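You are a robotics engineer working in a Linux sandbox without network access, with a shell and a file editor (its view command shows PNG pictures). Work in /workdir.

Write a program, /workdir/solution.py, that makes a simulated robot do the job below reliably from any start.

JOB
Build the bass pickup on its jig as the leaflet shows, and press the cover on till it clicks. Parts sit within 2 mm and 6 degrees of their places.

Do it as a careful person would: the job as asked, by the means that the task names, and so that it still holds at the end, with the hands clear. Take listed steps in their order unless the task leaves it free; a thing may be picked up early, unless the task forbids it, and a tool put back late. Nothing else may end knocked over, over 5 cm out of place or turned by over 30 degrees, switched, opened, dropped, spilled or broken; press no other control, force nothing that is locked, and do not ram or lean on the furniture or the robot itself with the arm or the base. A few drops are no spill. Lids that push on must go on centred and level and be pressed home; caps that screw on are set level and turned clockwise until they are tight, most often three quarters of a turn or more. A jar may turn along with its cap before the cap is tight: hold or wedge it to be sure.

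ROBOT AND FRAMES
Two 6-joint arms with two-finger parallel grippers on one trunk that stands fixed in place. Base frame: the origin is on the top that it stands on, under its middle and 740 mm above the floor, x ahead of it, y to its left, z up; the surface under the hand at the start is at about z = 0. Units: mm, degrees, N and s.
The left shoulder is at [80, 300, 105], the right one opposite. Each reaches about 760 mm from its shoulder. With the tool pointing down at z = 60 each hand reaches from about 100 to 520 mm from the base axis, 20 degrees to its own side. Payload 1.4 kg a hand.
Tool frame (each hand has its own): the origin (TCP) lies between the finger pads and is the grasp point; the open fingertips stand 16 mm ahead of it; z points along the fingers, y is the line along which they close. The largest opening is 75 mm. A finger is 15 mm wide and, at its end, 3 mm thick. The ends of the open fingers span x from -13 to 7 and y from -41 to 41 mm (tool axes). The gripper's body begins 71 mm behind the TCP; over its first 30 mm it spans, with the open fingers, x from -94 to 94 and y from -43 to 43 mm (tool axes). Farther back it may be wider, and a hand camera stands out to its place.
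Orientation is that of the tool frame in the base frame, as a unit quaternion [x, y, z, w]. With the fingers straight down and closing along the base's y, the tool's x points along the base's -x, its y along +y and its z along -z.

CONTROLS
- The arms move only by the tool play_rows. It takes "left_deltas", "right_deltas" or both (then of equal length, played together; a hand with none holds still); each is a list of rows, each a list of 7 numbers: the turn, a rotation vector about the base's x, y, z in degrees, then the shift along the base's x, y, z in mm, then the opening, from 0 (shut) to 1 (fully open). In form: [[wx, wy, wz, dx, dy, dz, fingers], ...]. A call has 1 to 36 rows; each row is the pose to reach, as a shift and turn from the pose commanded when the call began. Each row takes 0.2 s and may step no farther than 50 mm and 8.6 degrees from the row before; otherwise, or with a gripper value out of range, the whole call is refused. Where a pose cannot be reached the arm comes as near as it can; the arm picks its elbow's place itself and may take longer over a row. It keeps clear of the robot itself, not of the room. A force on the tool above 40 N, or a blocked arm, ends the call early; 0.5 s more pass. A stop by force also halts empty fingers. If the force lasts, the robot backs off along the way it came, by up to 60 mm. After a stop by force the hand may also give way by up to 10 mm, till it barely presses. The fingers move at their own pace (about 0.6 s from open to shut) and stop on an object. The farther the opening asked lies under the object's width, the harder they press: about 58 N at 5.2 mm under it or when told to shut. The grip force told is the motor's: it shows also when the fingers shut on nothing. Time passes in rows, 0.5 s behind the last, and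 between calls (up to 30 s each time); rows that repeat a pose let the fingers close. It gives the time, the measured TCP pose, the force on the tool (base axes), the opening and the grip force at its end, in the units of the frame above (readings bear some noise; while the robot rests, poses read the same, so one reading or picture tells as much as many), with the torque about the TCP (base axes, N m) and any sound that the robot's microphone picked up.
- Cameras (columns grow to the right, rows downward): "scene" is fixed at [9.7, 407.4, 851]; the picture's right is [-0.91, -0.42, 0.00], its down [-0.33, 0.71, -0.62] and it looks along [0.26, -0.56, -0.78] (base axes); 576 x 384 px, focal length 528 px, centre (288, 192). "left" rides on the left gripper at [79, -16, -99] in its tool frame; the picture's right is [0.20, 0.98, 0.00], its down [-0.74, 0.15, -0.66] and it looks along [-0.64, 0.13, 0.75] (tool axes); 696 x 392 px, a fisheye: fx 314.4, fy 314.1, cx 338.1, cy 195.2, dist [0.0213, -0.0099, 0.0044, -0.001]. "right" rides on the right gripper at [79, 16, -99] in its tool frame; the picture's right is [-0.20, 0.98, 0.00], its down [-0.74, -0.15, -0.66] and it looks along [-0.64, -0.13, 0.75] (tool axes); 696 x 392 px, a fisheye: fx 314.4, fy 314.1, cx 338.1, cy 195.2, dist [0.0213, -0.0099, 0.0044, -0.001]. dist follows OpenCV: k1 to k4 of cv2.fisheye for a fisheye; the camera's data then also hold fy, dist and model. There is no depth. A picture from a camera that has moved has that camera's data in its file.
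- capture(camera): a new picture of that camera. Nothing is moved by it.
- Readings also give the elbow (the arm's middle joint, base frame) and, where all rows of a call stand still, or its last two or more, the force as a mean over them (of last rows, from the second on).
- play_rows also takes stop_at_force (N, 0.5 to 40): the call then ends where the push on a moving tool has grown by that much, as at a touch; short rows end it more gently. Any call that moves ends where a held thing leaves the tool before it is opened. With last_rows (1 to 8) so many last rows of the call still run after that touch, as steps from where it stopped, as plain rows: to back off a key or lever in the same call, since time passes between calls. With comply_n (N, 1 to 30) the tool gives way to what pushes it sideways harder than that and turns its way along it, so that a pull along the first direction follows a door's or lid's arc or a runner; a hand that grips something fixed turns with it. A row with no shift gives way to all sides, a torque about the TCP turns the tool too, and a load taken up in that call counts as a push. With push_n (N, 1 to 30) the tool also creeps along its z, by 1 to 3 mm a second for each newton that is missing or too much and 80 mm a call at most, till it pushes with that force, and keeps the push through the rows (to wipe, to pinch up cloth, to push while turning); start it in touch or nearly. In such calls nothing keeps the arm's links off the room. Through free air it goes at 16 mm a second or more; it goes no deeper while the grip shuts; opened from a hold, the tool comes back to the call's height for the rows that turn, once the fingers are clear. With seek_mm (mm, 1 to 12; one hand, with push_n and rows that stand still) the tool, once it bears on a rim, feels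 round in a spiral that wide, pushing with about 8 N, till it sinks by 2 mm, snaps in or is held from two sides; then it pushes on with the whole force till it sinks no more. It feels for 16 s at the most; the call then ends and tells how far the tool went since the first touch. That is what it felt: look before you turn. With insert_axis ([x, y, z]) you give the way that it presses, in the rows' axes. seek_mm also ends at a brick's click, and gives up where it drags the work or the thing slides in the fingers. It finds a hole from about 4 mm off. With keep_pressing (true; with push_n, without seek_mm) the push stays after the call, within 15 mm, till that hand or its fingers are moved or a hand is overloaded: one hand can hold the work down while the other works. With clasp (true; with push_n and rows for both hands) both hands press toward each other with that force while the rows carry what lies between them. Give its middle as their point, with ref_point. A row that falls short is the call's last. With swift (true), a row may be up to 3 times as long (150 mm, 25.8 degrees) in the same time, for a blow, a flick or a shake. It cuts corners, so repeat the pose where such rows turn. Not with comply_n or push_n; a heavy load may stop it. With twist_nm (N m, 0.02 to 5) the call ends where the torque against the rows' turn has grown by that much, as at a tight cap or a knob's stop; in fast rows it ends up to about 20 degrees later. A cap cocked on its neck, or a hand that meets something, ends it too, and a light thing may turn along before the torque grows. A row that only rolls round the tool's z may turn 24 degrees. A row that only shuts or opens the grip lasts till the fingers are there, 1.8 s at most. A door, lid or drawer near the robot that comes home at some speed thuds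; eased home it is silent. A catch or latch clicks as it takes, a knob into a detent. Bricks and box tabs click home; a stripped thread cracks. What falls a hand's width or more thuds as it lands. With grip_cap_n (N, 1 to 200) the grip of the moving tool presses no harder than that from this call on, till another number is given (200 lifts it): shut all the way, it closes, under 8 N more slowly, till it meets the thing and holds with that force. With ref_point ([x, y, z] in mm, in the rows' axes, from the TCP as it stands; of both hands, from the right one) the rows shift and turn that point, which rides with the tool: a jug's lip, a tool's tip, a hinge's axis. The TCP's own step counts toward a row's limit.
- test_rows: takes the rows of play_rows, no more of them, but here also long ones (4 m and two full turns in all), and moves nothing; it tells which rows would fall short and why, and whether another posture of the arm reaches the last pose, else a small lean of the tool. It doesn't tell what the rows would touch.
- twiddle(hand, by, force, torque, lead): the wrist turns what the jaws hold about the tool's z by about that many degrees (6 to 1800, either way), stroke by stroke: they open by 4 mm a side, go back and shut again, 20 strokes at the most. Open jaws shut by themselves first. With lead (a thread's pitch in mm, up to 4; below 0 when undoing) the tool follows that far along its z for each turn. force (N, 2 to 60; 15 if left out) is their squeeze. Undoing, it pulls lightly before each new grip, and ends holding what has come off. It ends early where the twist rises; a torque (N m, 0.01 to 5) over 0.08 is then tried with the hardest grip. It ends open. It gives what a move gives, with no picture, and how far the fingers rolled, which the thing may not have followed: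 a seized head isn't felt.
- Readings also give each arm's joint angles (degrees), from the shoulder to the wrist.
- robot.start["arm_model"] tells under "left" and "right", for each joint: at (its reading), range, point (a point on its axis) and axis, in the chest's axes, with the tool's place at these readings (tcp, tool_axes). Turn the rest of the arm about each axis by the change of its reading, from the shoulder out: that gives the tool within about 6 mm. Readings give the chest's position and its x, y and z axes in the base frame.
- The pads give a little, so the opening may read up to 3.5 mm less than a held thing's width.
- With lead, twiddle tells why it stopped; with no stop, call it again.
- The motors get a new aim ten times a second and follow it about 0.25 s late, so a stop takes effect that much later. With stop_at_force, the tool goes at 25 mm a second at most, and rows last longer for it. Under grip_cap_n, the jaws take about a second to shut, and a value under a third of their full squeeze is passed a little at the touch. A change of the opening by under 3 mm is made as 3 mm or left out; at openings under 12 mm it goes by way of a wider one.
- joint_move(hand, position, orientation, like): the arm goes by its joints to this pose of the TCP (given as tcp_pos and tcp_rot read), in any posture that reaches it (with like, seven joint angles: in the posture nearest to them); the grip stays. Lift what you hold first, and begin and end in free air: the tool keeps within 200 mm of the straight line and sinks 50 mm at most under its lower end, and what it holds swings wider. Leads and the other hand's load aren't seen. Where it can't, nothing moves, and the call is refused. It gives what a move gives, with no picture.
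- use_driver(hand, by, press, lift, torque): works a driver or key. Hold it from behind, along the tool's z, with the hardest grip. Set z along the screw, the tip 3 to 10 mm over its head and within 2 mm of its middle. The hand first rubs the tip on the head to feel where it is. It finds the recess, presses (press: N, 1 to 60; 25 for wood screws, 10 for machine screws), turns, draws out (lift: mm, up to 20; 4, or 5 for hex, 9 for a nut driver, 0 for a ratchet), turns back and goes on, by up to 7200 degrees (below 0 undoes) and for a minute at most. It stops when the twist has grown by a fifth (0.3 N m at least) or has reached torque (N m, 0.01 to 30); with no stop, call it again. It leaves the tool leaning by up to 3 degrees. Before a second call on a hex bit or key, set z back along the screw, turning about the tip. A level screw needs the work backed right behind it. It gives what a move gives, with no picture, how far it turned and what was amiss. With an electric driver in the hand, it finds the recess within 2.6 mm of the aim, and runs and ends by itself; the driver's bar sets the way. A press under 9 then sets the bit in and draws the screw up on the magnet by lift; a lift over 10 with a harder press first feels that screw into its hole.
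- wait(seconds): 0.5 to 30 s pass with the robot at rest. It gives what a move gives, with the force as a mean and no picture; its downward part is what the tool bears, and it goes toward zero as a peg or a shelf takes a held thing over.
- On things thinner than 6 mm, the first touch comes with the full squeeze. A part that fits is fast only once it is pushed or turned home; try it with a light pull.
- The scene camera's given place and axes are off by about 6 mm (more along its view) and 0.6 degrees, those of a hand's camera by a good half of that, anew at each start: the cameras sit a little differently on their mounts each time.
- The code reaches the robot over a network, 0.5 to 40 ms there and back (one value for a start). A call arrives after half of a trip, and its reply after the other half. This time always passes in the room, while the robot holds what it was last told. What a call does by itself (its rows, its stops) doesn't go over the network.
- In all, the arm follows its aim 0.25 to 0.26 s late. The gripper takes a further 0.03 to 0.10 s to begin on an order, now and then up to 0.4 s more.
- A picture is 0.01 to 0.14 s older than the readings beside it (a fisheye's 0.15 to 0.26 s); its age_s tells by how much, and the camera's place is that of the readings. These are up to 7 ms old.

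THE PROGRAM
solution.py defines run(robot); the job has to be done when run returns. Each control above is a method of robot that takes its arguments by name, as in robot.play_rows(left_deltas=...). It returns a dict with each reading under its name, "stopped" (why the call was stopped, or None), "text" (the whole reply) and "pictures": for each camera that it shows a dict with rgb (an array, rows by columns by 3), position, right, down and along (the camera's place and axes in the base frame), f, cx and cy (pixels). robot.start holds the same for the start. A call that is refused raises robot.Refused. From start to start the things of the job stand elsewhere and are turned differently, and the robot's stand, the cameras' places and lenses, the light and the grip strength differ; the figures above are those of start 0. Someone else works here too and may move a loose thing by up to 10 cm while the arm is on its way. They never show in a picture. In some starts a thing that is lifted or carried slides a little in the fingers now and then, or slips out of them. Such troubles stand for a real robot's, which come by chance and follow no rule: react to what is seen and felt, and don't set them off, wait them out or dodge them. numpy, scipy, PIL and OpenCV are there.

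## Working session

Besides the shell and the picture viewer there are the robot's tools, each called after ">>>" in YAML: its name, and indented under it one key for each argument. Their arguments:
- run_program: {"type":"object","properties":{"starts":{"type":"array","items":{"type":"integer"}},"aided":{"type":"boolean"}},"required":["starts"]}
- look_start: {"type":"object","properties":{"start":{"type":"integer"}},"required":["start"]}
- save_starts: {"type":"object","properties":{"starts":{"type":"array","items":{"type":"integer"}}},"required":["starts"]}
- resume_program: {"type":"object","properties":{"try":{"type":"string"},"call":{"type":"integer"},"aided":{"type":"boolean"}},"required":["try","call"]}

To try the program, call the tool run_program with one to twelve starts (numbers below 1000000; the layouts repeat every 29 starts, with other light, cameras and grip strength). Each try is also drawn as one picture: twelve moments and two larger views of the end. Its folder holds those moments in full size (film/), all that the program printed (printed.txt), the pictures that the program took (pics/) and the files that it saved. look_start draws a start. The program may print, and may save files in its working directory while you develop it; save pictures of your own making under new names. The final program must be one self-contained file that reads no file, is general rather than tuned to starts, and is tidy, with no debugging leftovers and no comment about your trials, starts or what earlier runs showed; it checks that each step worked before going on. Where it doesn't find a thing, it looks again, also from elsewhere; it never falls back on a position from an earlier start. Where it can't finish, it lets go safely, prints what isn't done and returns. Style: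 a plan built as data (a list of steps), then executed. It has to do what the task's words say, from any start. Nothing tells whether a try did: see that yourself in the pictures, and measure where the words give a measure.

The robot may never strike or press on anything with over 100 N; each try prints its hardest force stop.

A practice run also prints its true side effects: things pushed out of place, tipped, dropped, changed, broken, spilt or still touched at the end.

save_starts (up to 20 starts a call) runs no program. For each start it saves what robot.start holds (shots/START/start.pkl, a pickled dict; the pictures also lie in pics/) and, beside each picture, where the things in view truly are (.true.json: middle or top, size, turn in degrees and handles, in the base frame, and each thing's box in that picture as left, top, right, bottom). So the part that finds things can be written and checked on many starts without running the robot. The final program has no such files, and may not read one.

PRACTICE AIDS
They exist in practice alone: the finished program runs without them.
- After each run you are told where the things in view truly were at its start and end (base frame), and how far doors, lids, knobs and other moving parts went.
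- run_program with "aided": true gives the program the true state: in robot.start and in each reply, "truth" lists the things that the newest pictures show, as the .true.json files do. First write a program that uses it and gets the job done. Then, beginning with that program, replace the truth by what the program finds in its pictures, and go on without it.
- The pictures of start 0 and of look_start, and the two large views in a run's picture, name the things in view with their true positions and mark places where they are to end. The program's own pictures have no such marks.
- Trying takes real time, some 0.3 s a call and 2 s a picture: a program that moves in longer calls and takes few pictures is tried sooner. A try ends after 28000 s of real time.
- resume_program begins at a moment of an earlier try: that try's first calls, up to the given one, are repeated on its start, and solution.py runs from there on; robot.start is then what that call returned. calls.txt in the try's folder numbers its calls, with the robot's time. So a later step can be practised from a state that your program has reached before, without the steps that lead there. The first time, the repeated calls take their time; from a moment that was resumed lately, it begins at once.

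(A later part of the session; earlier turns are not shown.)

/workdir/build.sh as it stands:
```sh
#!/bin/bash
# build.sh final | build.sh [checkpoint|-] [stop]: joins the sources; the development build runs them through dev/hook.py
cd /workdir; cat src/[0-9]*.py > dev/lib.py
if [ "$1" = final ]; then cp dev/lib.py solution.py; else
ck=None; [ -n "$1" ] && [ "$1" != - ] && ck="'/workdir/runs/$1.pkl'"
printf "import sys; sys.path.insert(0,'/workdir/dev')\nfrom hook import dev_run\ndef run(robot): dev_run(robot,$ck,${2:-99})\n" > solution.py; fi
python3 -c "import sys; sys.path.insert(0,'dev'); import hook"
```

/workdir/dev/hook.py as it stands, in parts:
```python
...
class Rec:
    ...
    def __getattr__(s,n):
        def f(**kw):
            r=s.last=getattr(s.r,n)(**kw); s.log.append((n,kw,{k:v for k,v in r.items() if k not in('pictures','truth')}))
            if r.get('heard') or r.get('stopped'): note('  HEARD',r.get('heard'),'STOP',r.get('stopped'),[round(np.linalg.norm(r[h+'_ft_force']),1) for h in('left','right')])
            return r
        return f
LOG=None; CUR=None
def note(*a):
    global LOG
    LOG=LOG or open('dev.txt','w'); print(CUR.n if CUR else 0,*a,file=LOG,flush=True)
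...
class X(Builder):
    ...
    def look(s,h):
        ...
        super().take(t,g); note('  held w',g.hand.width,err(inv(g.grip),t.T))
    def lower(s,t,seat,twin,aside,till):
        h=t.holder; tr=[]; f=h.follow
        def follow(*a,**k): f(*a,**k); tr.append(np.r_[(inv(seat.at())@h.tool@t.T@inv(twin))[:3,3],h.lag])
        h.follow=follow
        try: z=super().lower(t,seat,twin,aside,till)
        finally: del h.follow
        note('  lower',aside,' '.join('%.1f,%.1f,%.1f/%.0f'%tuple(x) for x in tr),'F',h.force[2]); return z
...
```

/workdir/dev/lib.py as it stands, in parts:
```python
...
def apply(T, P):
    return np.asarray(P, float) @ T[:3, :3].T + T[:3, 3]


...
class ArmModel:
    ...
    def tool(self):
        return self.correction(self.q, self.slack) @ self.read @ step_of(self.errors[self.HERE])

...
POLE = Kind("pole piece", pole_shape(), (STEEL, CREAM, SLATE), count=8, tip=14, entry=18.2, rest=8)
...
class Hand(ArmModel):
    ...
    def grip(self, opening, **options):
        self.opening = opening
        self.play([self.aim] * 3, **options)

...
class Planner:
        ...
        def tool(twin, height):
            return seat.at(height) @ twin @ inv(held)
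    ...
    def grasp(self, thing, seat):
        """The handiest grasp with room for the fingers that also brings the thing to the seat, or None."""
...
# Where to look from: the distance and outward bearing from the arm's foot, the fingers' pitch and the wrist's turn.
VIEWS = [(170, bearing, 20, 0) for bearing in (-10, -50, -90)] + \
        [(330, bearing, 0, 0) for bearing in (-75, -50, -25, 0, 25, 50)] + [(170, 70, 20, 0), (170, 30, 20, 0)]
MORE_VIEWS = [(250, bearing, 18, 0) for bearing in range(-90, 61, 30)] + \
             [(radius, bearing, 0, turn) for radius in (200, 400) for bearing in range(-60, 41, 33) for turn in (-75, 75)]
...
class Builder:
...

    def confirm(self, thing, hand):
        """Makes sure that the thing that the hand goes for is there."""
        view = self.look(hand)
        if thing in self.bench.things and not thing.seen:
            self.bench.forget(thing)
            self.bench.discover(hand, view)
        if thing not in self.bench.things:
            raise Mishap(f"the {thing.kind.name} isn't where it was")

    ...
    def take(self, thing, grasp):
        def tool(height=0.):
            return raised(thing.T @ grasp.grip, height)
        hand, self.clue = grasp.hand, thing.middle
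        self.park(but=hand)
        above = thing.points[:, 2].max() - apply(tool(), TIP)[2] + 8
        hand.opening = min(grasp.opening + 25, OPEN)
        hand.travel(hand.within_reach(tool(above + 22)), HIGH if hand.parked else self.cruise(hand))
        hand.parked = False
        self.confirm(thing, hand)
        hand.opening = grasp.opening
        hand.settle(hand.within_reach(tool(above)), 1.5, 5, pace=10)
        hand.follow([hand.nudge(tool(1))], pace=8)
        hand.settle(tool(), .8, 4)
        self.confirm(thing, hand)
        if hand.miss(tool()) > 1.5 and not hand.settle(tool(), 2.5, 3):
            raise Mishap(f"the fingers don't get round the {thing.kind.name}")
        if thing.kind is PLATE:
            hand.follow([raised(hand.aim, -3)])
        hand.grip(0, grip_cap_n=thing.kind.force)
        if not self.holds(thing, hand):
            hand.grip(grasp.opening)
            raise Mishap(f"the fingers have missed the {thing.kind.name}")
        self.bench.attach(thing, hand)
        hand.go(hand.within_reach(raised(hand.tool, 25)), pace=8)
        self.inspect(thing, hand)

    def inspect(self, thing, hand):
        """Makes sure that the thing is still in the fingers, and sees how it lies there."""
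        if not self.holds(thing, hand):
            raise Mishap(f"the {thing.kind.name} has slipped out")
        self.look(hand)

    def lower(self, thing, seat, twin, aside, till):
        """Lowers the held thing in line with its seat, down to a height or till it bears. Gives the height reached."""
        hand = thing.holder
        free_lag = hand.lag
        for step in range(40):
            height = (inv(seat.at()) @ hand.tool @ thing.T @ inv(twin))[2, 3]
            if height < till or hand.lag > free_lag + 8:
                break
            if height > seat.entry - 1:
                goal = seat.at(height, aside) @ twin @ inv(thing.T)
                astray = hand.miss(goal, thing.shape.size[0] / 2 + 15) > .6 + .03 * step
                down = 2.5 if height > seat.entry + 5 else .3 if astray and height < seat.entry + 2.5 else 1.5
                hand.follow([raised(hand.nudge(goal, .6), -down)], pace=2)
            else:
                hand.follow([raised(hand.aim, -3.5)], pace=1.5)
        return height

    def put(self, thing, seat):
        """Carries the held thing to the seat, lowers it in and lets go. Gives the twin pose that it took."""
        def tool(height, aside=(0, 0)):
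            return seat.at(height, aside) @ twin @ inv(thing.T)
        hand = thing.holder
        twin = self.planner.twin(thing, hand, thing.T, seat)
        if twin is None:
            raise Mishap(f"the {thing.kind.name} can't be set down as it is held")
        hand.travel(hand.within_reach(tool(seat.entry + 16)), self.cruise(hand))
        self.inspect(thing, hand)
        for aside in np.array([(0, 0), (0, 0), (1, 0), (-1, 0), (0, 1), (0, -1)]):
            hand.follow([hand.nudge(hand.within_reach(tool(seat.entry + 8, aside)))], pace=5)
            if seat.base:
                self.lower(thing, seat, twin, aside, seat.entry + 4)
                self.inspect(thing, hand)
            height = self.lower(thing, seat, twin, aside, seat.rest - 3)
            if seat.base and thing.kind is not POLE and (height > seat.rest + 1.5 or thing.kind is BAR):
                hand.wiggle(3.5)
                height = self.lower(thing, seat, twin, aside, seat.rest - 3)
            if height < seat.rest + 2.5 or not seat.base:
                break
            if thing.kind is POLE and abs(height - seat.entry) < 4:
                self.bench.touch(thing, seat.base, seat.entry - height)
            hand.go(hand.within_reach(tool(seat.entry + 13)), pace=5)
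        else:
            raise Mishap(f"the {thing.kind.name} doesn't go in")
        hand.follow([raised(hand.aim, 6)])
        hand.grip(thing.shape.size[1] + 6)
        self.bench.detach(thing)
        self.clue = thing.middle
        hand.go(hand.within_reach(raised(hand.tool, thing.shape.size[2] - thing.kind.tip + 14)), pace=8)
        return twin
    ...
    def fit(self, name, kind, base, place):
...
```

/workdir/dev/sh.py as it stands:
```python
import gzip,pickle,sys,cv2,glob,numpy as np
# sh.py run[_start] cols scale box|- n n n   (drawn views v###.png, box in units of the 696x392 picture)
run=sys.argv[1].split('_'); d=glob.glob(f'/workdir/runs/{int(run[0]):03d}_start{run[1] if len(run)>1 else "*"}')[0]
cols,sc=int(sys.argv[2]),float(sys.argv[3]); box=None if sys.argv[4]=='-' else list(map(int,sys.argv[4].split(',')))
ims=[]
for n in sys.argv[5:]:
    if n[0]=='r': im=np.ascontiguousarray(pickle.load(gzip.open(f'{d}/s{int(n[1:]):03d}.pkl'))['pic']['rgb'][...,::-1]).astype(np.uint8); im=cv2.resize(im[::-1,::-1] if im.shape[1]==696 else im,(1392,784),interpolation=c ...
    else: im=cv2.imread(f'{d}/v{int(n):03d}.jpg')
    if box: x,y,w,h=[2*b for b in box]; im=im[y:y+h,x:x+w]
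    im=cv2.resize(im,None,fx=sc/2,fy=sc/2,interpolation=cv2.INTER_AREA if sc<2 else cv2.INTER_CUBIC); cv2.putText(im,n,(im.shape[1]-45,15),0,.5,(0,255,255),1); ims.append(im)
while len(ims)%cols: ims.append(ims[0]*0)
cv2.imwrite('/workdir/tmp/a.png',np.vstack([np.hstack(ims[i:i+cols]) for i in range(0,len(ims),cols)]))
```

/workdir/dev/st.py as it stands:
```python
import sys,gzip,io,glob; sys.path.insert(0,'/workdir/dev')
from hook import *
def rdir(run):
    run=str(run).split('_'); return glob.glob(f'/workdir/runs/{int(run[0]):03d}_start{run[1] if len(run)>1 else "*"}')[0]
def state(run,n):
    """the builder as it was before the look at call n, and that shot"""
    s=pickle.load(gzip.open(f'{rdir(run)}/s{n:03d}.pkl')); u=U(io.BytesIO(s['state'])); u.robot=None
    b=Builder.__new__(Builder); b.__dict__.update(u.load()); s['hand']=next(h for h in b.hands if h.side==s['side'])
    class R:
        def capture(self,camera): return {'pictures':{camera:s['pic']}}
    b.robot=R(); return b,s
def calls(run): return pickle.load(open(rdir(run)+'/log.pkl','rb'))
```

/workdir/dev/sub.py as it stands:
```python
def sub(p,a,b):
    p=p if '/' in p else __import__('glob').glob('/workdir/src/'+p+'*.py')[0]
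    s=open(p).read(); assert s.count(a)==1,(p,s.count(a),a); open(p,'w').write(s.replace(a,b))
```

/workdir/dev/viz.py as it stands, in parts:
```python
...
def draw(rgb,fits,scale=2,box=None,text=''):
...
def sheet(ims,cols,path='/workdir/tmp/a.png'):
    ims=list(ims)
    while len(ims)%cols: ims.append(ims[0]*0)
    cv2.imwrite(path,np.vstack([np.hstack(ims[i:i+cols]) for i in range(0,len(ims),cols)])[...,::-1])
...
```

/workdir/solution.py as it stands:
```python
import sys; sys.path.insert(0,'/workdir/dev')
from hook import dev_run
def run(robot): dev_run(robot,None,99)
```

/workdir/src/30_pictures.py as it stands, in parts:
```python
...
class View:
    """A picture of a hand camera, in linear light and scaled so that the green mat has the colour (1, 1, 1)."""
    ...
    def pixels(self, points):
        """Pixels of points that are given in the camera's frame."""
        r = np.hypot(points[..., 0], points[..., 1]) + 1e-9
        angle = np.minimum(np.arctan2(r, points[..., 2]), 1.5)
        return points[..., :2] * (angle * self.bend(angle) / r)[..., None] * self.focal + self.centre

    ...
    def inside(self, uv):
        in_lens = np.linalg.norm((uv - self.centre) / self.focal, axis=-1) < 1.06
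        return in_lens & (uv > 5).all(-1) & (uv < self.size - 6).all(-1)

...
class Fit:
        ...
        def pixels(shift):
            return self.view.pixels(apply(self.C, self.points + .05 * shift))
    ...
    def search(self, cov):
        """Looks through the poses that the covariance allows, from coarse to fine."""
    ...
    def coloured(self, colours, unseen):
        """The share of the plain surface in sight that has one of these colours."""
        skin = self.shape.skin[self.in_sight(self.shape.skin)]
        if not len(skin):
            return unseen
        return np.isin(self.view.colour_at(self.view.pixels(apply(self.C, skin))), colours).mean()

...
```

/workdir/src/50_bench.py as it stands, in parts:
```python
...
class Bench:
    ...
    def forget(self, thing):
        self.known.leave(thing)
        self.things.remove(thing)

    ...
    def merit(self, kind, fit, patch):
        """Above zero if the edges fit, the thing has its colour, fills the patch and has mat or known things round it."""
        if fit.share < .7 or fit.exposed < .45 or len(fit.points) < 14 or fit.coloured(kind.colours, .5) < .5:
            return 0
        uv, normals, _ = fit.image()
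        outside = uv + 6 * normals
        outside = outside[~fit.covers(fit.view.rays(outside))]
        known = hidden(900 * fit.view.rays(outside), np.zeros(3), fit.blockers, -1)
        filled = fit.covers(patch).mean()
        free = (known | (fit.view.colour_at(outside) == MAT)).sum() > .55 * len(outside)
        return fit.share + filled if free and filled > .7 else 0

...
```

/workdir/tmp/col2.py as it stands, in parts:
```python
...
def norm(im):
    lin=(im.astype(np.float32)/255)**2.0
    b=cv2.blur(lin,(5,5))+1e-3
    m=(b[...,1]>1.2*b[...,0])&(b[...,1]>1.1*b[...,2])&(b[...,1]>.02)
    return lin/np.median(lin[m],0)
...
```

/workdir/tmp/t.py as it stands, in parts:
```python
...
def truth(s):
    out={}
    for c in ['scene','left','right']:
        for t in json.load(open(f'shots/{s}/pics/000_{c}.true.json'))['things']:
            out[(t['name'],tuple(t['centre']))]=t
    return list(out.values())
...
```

```bash
cd /workdir; python3 - <<'E'
import sys; sys.path.insert(0,'dev')
from sub import sub
sub('50','''        if fit.share < .7 or fit.exposed < .45 or len(fit.points) < 14 or fit.coloured(kind.colours, .5) < .5:
            return 0
''','''        if fit.share < .7 or fit.exposed < (.6 if kind is POLE else .45) or fit.coloured(kind.colours, .5) < .5:
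            return 0
''')
sub('70','for bearing in (-10, -50, -90)]','for bearing in (-10, -45, -78)]')
sub('70','for bearing in range(-90, 61, 30)]','for bearing in range(-80, 61, 28)]')
sub('70','''    def confirm(self, thing, hand):
        """Makes sure that the thing that the hand goes for is there."""
        view = self.look(hand)
        if thing in self.bench.things and not thing.seen:
''','''    def confirm(self, thing, hand, close):
        """Makes sure that the thing that the hand goes for is there. Close by, the fingers may hide much of it."""
        view = self.look(hand)
        doubtful = thing.seen is False and thing.fit.share < .4 if close else not thing.seen
        if thing in self.bench.things and doubtful:
''')
sub('70','''        self.confirm(thing, hand)
        hand.opening = grasp.opening''','''        self.confirm(thing, hand, close=False)
        hand.opening = grasp.opening''')
sub('70','''        self.confirm(thing, hand)
        if hand.miss''','''        self.confirm(thing, hand, close=True)
        if hand.miss''')
sub('70','''            hand.grip(grasp.opening)
            raise Mishap''','''            hand.grip(grasp.opening)
            self.bench.forget(thing)
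            raise Mishap''')
sub('70','''    def lower(self, thing, seat, twin, aside, till):
        """Lowers the held thing in line with its seat, down to a height or till it bears. Gives the height reached."""
        hand = thing.holder
        free_lag = hand.lag
''','''    def lower(self, thing, seat, twin, aside, till, free_lag):
        """Lowers the held thing in line with its seat, down to a height or till it bears. Gives the height reached."""
        hand = thing.holder
''')
sub('70','''tool(seat.entry + 8, aside)))], pace=5)
            if seat.base:
                self.lower(thing, seat, twin, aside, seat.entry + 4)
                self.inspect(thing, hand)
            height = self.lower(thing, seat, twin, aside, seat.rest - 3)
''','''tool(seat.entry + 10, aside)))], pace=5)
            if seat.base:
                self.lower(thing, seat, twin, aside, seat.entry + 6, hand.lag)
                self.inspect(thing, hand)
            free_lag = hand.lag
            height = self.lower(thing, seat, twin, aside, seat.rest - 3, free_lag)
''')
sub('70','''                height = self.lower(thing, seat, twin, aside, seat.rest - 3)
''','''                height = self.lower(thing, seat, twin, aside, seat.rest - 3, free_lag + 2)
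''')
sub('70','tool(seat.entry + 16)), self.cruise','tool(seat.entry + 19)), self.cruise')
sub('70','tool(seat.entry + 13)), pace=5','tool(seat.entry + 16)), pace=5')
sub('dev/hook.py','def lower(s,t,seat,twin,aside,till):','def lower(s,t,seat,twin,aside,till,*a):')
sub('dev/hook.py','super().lower(t,seat,twin,aside,till)','super().lower(t,seat,twin,aside,till,*a)')
sub('dev/hook.py',"""            return r
        return f""","""            for k in r:
                if 'out of reach' in k: note('  SHORT',str(r[k])[:90])
            return r
        return f""")
E
./build.sh; cat > dev/rep.py <<'E'
# rep.py run : one line a step
import sys,glob,re
for d in sorted(glob.glob(f'/workdir/runs/{int(sys.argv[1]):03d}_start*')):
    if len(sys.argv)>2 and d.split('start')[1] not in sys.argv[2:]: continue
    print('=====',d[14:]); out=''
    for l in open(d+'/dev.txt'):
        w=l.split(); n,k=w[0],w[1]
        if k=='STEP': out+=f' [{w[2]}@{n}]'
        elif k=='TAKE':
            m=re.search(r'TAKE (\w+).*\] t(\d+) (\w)\w+ r(\d+)',l); out+=f' {m[1][:4]}{m[3].upper()}{m[4]}'+(f't{m[2]}' if int(m[2])>3 else '')
        elif k=='PUT' and '[' in l: out+=' aside'
        elif k=='SEATED': out+='+'
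        elif k=='NOT': out+=f'\n   {l.strip()[:120]}\n'
        elif k in('PRINT','SHORT','HEARD','END'): out+=f'\n   {l.strip()[:150]}\n'
    print(re.sub(r'\n+','\n',out).strip())
E
python3 dev/rep.py 13 | head -5
```

```text
===== 013_start3
[0@0] [1@38] [2@38] baseL318+ [3@72] barL310+ [4@107] coilR363+ [5@136] coilR170+ [6@165] poleL444+ [7@204] poleL338+ [8@240] poleL236+ [9@269] poleR451+ [10@302] poleR432+ [11@336] poleR505
   349 PRINT Trying again: the pole piece isn't where it was.
 poleR288
   353 PRINT Trying again: the pole piece isn't where it was.
```

>>> run_program:
  starts: [1,11,4]
  aided: true

```text
start 1: the program ran to its end; ended at 595 s after 491 calls; force stops 0; side effects: none; picture: runs/014_start1/film.png
truly, at the start (base frame, mm): brass base plate middle [210.0, -174.0, 19.0], turned -84.0 degrees; alnico bar middle [358.0, 35.0, 18.0], turned -90.0 degrees; wound coil middle [185.0, -193.0, 6.0], turned -4.0 degrees; wound coil middle [414.0, -186.0, 6.0], turned 156.0 degrees; pole piece middle [389.0, -362.0, 11.0], turned 153.0 degrees; pole piece middle [457.0, -71.0, 11.0], turned 144.0 degrees; pole piece middle [420.0, -21.0, 11.0], turned 159.0 degrees; pole piece middle [354.0, -257.0, 11.0], turned 114.0 degrees; pole piece middle [385.0, -236.0, 11.0], turned -27.0 degrees; pole piece middle [276.0, -228.0, 11.0], turned -128.0 degrees; pole piece middle [342.0, -322.0, 11.0], turned -151.0 degrees; pole piece middle [268.0, -194.0, 11.0], turned -6.0 degrees; pickup cover middle [302.0, 157.0, 11.0], turned 22.0 degrees; knurled post nut middle [398.0, -485.0, 5.0], turned 90.0 degrees; knurled post nut middle [458.0, -485.0, 5.0], turned 90.0 degrees; brass saddle middle [318.0, -485.0, 8.0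], turned -79.0 degrees
truly, at the end (base frame, mm): brass base plate middle [328.0, -150.0, 29.0], turned -90.0 degrees; pole piece middle [342.0, -179.0, 34.0], turned -164.0 degrees; pole piece middle [343.0, -122.0, 34.0], turned 64.0 degrees; pole piece middle [343.0, -141.0, 34.0], turned 95.0 degrees; pole piece middle [313.0, -179.0, 34.0], turned 136.0 degrees; pole piece middle [313.0, -160.0, 34.0], turned -2.0 degrees; pole piece middle [313.0, -141.0, 34.0], turned -109.0 degrees; pole piece middle [343.0, -159.0, 34.0], turned -128.0 degrees; pole piece middle [313.0, -122.0, 34.0], turned -7.0 degrees; pickup cover middle [328.0, -150.0, 33.0], turned -90.0 degrees; brass saddle middle [258.0, -485.0, 8.0], turned -99.0 degrees; brass saddle middle [318.0, -485.0, 8.0], turned -79.0 degrees; brass saddle middle [258.0, -545.0, 8.0], turned -84.0 degrees; brass saddle middle [318.0, -545.0, 8.0], turned -94.0 degrees; knurled post nut middle [398.0, -485.0, 5.0], turned 90.0 degrees; knurled post nut middle [458.0, -485.0, 5.0], turned 90.0 degrees
491 The pickup is built and its cover has clicked.

start 11: the program ran to its end; ended at 151 s after 99 calls; force stops 0; side effects: none; picture: runs/014_start11/film.png
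truly, at the start (base frame, mm): brass base plate middle [216.0, 356.0, 12.0], turned -102.0 degrees; alnico bar middle [341.0, 393.0, 8.0], turned -90.0 degrees; wound coil middle [397.0, 59.0, 6.0], turned 63.0 degrees; wound coil middle [427.0, -64.0, 6.0], turned -145.0 degrees; pole piece middle [417.0, 274.0, 11.0], turned 31.0 degrees; pole piece middle [221.0, 139.0, 11.0], turned -152.0 degrees; pole piece middle [244.0, 190.0, 11.0], turned 151.0 degrees; pole piece middle [407.0, 167.0, 11.0], turned -180.0 degrees; pole piece middle [310.0, 107.0, 5.0], turned -180.0 degrees; pole piece middle [441.0, 203.0, 11.0], turned -123.0 degrees; pole piece middle [154.0, 66.0, 11.0], turned 162.0 degrees; pole piece middle [208.0, 227.0, 11.0], turned -38.0 degrees; pickup cover middle [422.0, 441.0, 11.0], turned -73.0 degrees; bridge bar middle [438.0, -195.0, 5.0], turned -90.0 degrees; brass saddle middle [318.0, -195.0, 8.0], turned -94.0 degrees; red bass body middle [383.0, -474.0, 32.0], turned -90.0 degrees
truly, at the end (base frame, mm): brass base plate middle [328.0, 200.0, 29.0], turned 90.0 degrees; alnico bar middle [341.0, 392.0, 8.0], turned -90.0 degrees; wound coil middle [397.0, 59.0, 6.0], turned 63.0 degrees; wound coil middle [427.0, -64.0, 6.0], turned -145.0 degrees; pole piece middle [417.0, 274.0, 11.0], turned 31.0 degrees; pole piece middle [221.0, 139.0, 11.0], turned -152.0 degrees; pole piece middle [244.0, 190.0, 11.0], turned 151.0 degrees; pole piece middle [407.0, 167.0, 11.0], turned -180.0 degrees; pole piece middle [310.0, 107.0, 5.0], turned -180.0 degrees; pole piece middle [441.0, 203.0, 11.0], turned -123.0 degrees; pole piece middle [154.0, 66.0, 11.0], turned 162.0 degrees; pole piece middle [208.0, 227.0, 11.0],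 turned -38.0 degrees; pickup cover middle [422.0, 441.0, 11.0], turned -73.0 degrees; brass saddle middle [258.0, -195.0, 8.0], turned -84.0 degrees; red bass body middle [383.0, -474.0, 32.0], turned -90.0 degrees; brass saddle middle [318.0, -195.0, 8.0], turned -94.0 degrees
82 Trying again: the fingers have missed the bar.
84 Trying again: no hand gets at the bar.
86 Trying again: no hand gets at the bar.
88 Trying again: no hand gets at the bar.
90 Trying again: no hand gets at the bar.
92 Trying again: no hand gets at the bar.
94 Trying again: no hand gets at the bar.
96 Trying again: no hand gets at the bar.
99 Stopped, as it didn't work in several attempts. Not done: lay the bar between the studs; set the first coil on

start 4: the program ran to its end; ended at 712 s after 531 calls; force stops 0; side effects: none; picture: runs/014_start4/film.png
truly, at the start (base frame, mm): brass base plate middle [435.0, 204.0, 9.0], turned -35.0 degrees; alnico bar middle [358.0, 135.0, 18.0], turned -90.0 degrees; wound coil middle [180.0, -7.0, 6.0], turned 143.0 degrees; wound coil middle [148.0, -92.0, 6.0], turned -21.0 degrees; pole piece middle [300.0, -2.0, 20.0], turned -44.0 degrees; pole piece middle [374.0, -253.0, 11.0], turned -55.0 degrees; pole piece middle [555.0, -262.0, 11.0], turned 10.0 degrees; pole piece middle [479.0, -1.0, 11.0], turned -131.0 degrees; pole piece middle [397.0, -78.0, 11.0], turned -46.0 degrees; pole piece middle [435.0, -175.0, 11.0], turned -7.0 degrees; pole piece middle [225.0, -281.0, 11.0], turned 83.0 degrees; pole piece middle [481.0, -272.0, 11.0], turned 97.0 degrees; pickup cover middle [455.0, 77.0, 11.0], turned 160.0 degrees; knurled post nut middle [398.0, -385.0, 5.0], turned 90.0 degrees; knurled post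 nut middle [458.0, -385.0, 5.0], turned 90.0 degrees; brass saddle middle [318.0, -385.0, 8.0], turned -79.0 degrees
truly, at the end (base frame, mm): brass base plate middle [328.0, -50.0, 29.0], turned -90.0 degrees; alnico bar middle [328.0, -50.0, 26.0], turned -90.0 degrees; wound coil middle [313.0, -50.0, 35.0], turned 90.0 degrees; wound coil middle [343.0, -51.0, 35.0], turned -90.0 degrees; pole piece middle [313.0, -79.0, 34.0], turned -57.0 degrees; pole piece middle [343.0, -41.0, 34.0], turned 47.0 degrees; pole piece middle [479.0, -1.0, 11.0], turned -131.0 degrees; pole piece middle [313.0, -60.0, 34.0], turned -40.0 degrees; pole piece middle [313.0, -41.0, 34.0], turned 13.0 degrees; pickup cover middle [455.0, 77.0, 11.0], turned 160.0 degrees; brass saddle middle [258.0, -385.0, 8.0], turned -99.0 degrees; brass saddle middle [258.0, -445.0, 8.0], turned -84.0 degrees; brass saddle middle [318.0, -385.0, 8.0], turned -79.0 degrees; brass saddle middle [318.0, -445.0, 8.0], turned -94.0 degrees; knurled post nut middle [398.0, -385.0, 5.0], turned 90.0 degrees; bridge bar middle [438.0, -445.0, 5.0], turned -90.0 degrees
415 Trying again: the pole piece isn't where it was.
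429 Trying again: the pole piece isn't where it was.
453 Trying again: the pole piece isn't where it was.
477 Trying again: the pole piece isn't where it was.
485 Trying again: the pole piece isn't where it was.
495 Trying again: the pole piece isn't where it was.
520 Trying again: the pole piece isn't where it was.
528 Trying again: the pole piece isn't where it was.
531 Stopped, as it didn't work in several attempts. Not done: put in pole piece 8; set the cover on; press the cov
```

```bash
cd /workdir; python3 dev/rep.py 14; sed -n '/STEP 3/,/^88/p' runs/014_start11/dev.txt | cut -c1-200; grep -m1 "^[0-9]* jig" runs/014_start11/dev.txt
```

```text
===== 014_start1
[0@0] [1@38] [2@38] baseR193t9+ [3@70] barR447+ [4@103] coilR369+ [5@140] coilR162+ [6@172] poleR231+ [7@201] poleR225+ [8@236] poleR328+ [9@272] poleR294+ [10@307] poleR457+ [11@342] poleR454+ [12@375] poleR280+ [13@405] poleR331+ [14@438] coveL291+ [15@475]
   489   HEARD snap STOP None [np.float64(0.6), np.float64(19.3)]
 [16@490]
   491 PRINT The pickup is built and its cover has clicked.
   491 END 676 s real
===== 014_start11
[0@0] [1@36] [2@36] baseL174+ [3@68] barL304
   82 PRINT Trying again: the fingers have missed the bar.
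   84 PRINT Trying again: no hand gets at the bar.
   86 PRINT Trying again: no hand gets at the bar.
   88 PRINT Trying again: no hand gets at the bar.
   90 PRINT Trying again: no hand gets at the bar.
   92 PRINT Trying again: no hand gets at the bar.
   94 PRINT Trying again: no hand gets at the bar.
   96 PRINT Trying again: no hand gets at the bar.
   99 PRINT Stopped, as it didn't work in several attempts. Not done: lay the bar between the studs; set the first coil on its posts; set the second coil
   99 END 132 s real
===== 014_start4
[0@0] [1@38] poleR373 aside [2@65] baseL380+ [3@93] barL333+ [4@120] coilL323+ [5@152] coilR225+ [6@184] poleR303+ [7@218] poleR395+ [8@254] poleR384+ [9@286] poleR305+ [10@316] poleR153+ [11@344] poleR409+ [12@378] poleR482+ [13@413] poleR269t90
   415 PRINT Trying again: the pole piece isn't where it was.
 poleR232t90
   429 PRINT Trying again: the pole piece isn't where it was.
 poleR232t90
   453 PRINT Trying again: the pole piece isn't where it was.
 poleR232t90
   477 PRINT Trying again: the pole piece isn't where it was.
 poleR204
   485 PRINT Trying again: the pole piece isn't where it was.
 poleR238t90
   495 PRINT Trying again: the pole piece isn't where it was.
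 poleR232t90
   520 PRINT Trying again: the pole piece isn't where it was.
 poleR226t90
   528 PRINT Trying again: the pole piece isn't where it was.
   531 PRINT Stopped, as it didn't work in several attempts. Not done: put in pole piece 8; set the cover on; press the cover till it clicks; take the ha
   531 END 681 s real
68 STEP 3 fit ('bar',) tNone
68 TAKE bar [349. 392.   8.] t0 left r304 grip [ 3.  4. 20.] [-13.  12.  -1.] 31.7
71   look l 0.2s co100 st98 ba92
80   look l 0.2s co99 st93 ba100
82 PRINT Trying again: the fingers have missed the bar.
82 RECOVER
84   look l 0.3s co100 po100 po95 po97 st91 ba100 ji95 ba97 +bar@350,392,8
84 PRINT Trying again: no hand gets at the bar.
84 RECOVER
86   look l 0.3s co99 po100 po95 po95 st91 ba97 ji92 ba97 +bar@350,392,8
86 PRINT Trying again: no hand gets at the bar.
86 RECOVER
88   look l 0.3s co100 po97 po95 po95 st91 ba98 ji94 ba98 +bar@350,392,8
36 jig 347,198,9.5 y93 t0 h8; stand 320,382,2.4 y3 t0 h7; rack 312,6,8.0 y93 t0 h10; base  227,349,4.0 y81 t3 h3; cover 429,444,10.9 y110 t0 h8; coil 423,60,5.9 y66 t0 h10; coil 460,-61,6.0 y38 t0 h9; bar 349,392,8.5 y93 t0 h6; pole  427,169,11.1 y6 t0 h4; pole  432,276,11.1 y-34 t0 h6; pole  460,207,11.1 y25 t0 h4; pole  180,54,11.1 y8 t0 h5; pole  235,227,11.0 y50 t0 h1; pole  243,131,11.0 y-4 t0 h5; pole  263,183,11.1 y-8 t0 h4; pole  333,104,4.7 y93 t90 h4
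```

View /workdir/runs/014_start1/film.png

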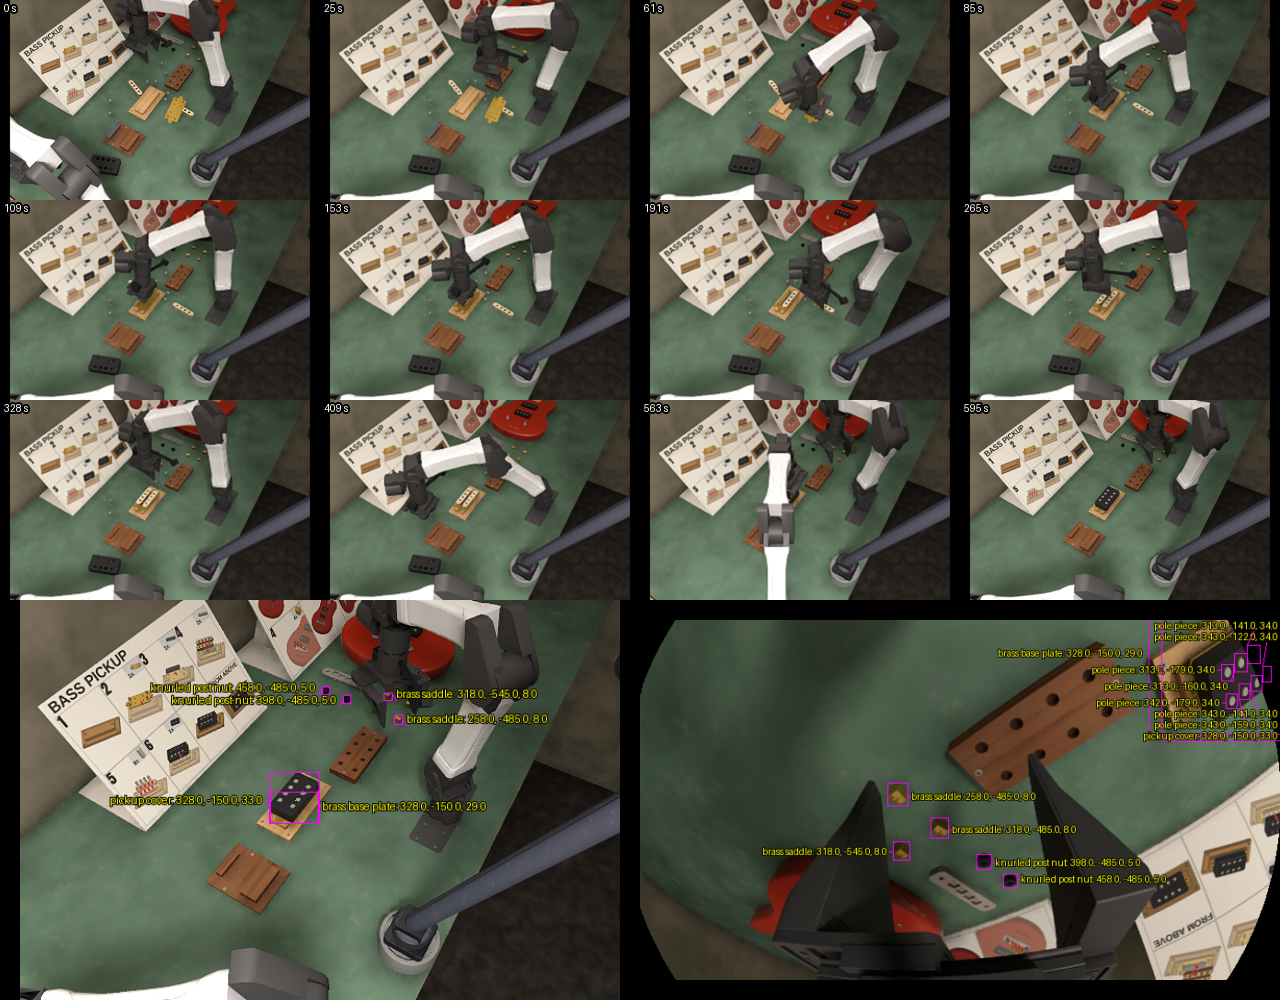

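```bash
cd /workdir; python3 dev/sh.py 14_11 2 1 - 71 80 84 r84; python3 - <<'E'
import sys; sys.path.insert(0,'dev')
from st import *
L=calls('14_11')
for i in range(78,83):
    n,kw,r=L[i]; print(i+1,n,r.get('left_grip_width'),r.get('left_gripper_force'),r.get('left_tcp_pos'),r.get('left_ft_force'))
b,s=state('14_11',80); st=b.bench.all(STAND)[0]; bar=b.bench.all(BAR)[0]; print((inv(st.T)@bar.T).round(2))
sys.path.insert(0,'tmp'); from t import truth
import os; os.chdir('/workdir')
for k in range(29):
    T=truth(k); print(k,[(t['centre'],t['yaw'],t['tilt']) for t in T if t['name']=='alnico bar' and (abs(t['centre'][2]-18)>1 or t['tilt'] or abs(abs(t['yaw'])-90)>3)],end='; ')
E
```

```text
79 play_rows 32.4 0.1 [345.1, 390.8, 26.4] [-2.8, -0.3, 7.7]
80 capture None None None None
81 play_rows 0.0 22.6 [338.3, 389.7, 26.8] [-4.0, 0.9, 7.4]
82 play_rows 29.1 0.1 [339.5, 390.8, 24.1] [-4.8, 0.0, 7.4]
83 play_rows 75.0 0.1 [332.4, 384.9, 89.6] [-0.8, 0.4, -1.0]
[[ 0.01 -1.    0.01 30.08]
 [ 1.    0.01 -0.    7.66]
 [ 0.    0.01  1.    5.33]
 [ 0.    0.    0.    1.  ]]
0 []; 1 []; 2 [([285.0, 197.0, 8.0], -81.0, 0)]; 3 []; 4 []; 5 []; 6 [([290.0, 186.0, 8.0], -91.0, 0)]; 7 [([334.0, 46.0, 8.0], -82.0, 0)]; 8 []; 9 [([332.0, 249.0, 8.0], -84.0, 0)]; 10 []; 11 [([341.0, 393.0, 8.0], -90.0, 0)]; 12 []; 13 []; 14 []; 15 [([333.0, 393.0, 8.0], -82.0, 0)]; 16 []; 17 [([234.0, 397.0, 8.0], -87.0, 0)]; 18 [([336.0, 141.0, 8.0], -98.0, 0)]; 19 []; 20 []; 21 []; 22 [([337.0, 249.0, 8.0], -101.0, 0)]; 23 []; 24 []; 25 []; 26 [([330.0, 343.0, 8.0], -85.0, 0)]; 27 []; 28 []; 
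```

View /workdir/tmp/a.png

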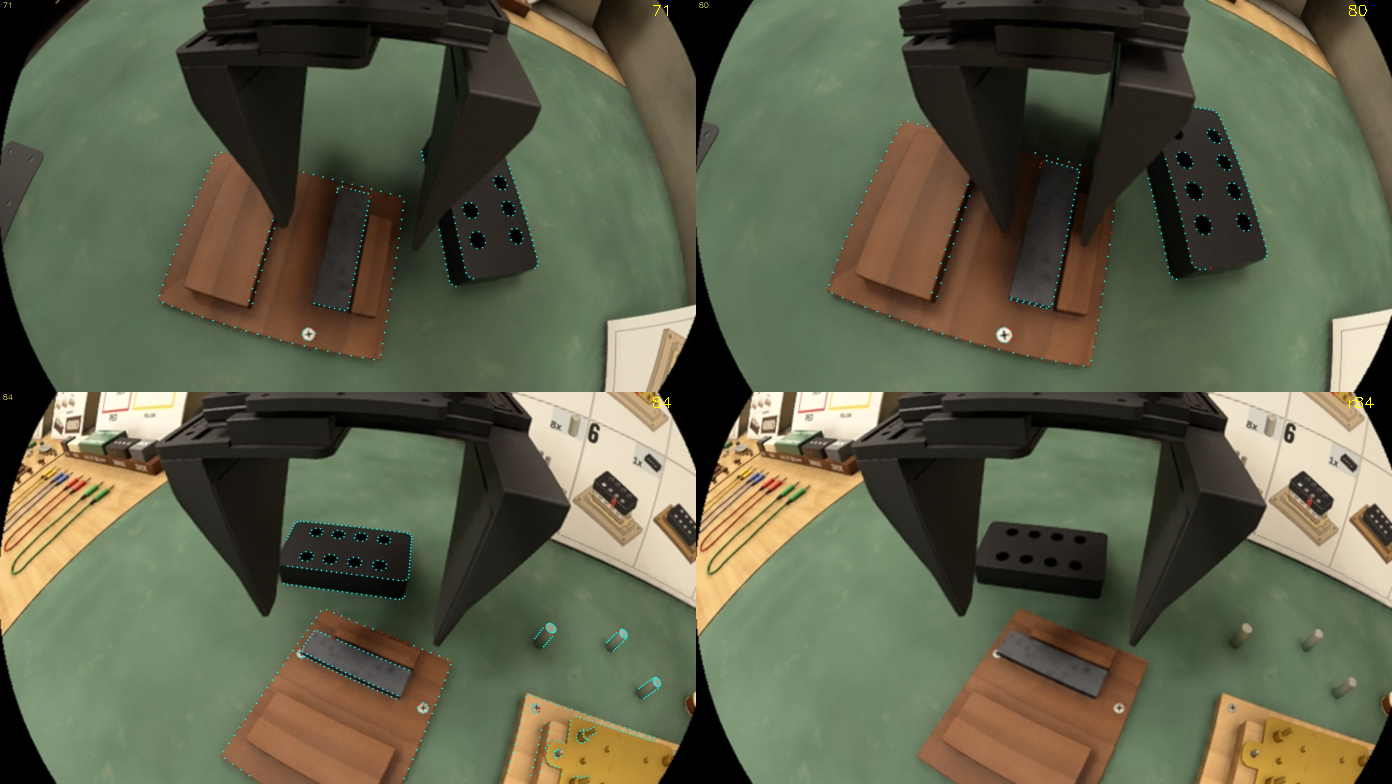

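```bash
cd /workdir; grep -n "+pole\|-pole" runs/014_start4/dev.txt | sed 's/look \(.\).*s \(.*\)/\1 \2/' | grep -o "^[0-9]*:[0-9]*\| [+-]pole[^ ]*" | tr -d '\n' | sed 's/\([0-9]*:\)/\n/g' | cut -c1-100 | head -40; grep -m1 "^[0-9]* jig" runs/014_start4/dev.txt;  python3 dev/sh.py 14_4 2 1 - 31 35 415 427
```

```text
9 +pole@275,0,30 +pole@381,-80,
17 +pole@331,-373,5t
19 +pole@211,-279,11 +pole@359,-253,
27 +pole@423,-174,
29 +pole@467,-272,
31 +pole@300,-434,11 +pole@539,-264,
37 -pole@304,-437,
65 +pole@248,-61,
288 +pole@308,-388,5t90 +pole@490,25,5t90 -pole@311,-385,5t
298 -pole@490,25,5t
417 -pole@443,-390,5t
427 +pole@239,-447,5t
429 -pole@239,-447,5t
451 +pole@239,-448,5t
453 -pole@239,-448,5t
475 +pole@239,-448,5t
477 -pole@239,-448,5t
483 +pole@247,-382,11 +pole@238,-440,5t
485 -pole@247,-382,
518 +pole@239,-448,5t
520 -pole@239,-448,5t
526 +pole@238,-440,5t
528 +pole@270,-313,21t90 -pole@238,-440,5t90
38 jig 318,-49,9.7 y89 t0 h11; stand 304,137,2.5 y-1 t0 h9; rack 270,-238,8.0 y89 t0 h6; base  430,204,1.5 y144 t0 h7; cover 448,77,10.8 y159 t0 h8; coil 137,-88,6.0 y158 t0 h7; coil 171,-3,5.9 y143 t0 h8; bar 351,136,18.3 y89 t0 h7; pole  287,-5,28.8 y-21 t0 h5; pole  387,-78,11.1 y-11 t0 h6; pole  310,-385,4.8 y-167 t90 h5; pole  212,-278,11.1 y-36 t0 h4; pole  361,-252,11.0 y-13 t0 h6; pole  423,-175,11.1 y-12 t0 h3; pole  467,-273,11.1 y-27 t0 h3; pole  539,-264,11.0 y-11 t0 h2
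```

View /workdir/tmp/a.png

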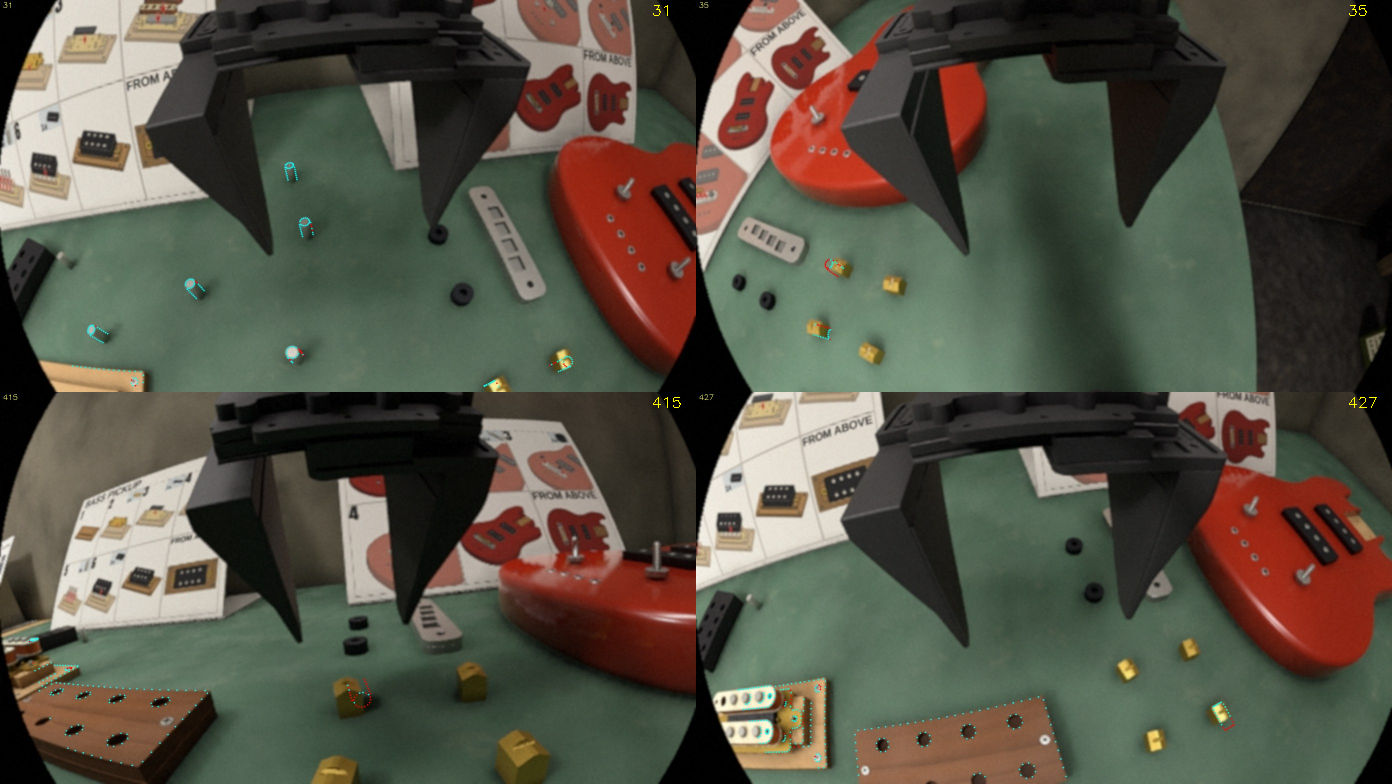

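```bash
cd /workdir/dev; cat > pw.py <<'E'
# pw.py run x,y,z [from,to]: crops of colours and picture at a place in all shots that see it
from st import *
run=sys.argv[1]; at=np.array(list(map(float,sys.argv[2].split(',')))); lo,hi=map(int,sys.argv[3].split(',')); ims=[]; R=int(sys.argv[4]) if len(sys.argv)>4 else 30
for f in sorted(glob.glob(rdir(run)+'/s*.pkl')):
  n=int(f[-7:-4])
  if not lo<=n<=hi: continue
  b,s=state(run,n); h=s['hand']; v=View(s['pic']); h.mounts.append(inv(h.read)@v.given); p=apply(inv(h.camera),at); c=v.pixels(p)
  if not v.inside(c) or np.linalg.norm(p)>380: continue
  box=(max(696-c[0]-R,0),max(392-c[1]-R,0),2*R,2*R); k=75/R
  pad=lambda im:cv2.copyMakeBorder(im[:150,:150],0,150-im[:150].shape[0],0,150-im[:,:150].shape[1],0)
  ims.append(np.vstack([pad(draw(s['pic']['rgb'],[],k,box,'%d %.0f'%(n,np.linalg.norm(p)))),pad(draw(PAL[v.colours],[],k,box))]))
sheet(ims[:18],min(9,len(ims)))
E
python3 pw.py 14_4 469,0,11 0,330
```

```text
(no output)
```

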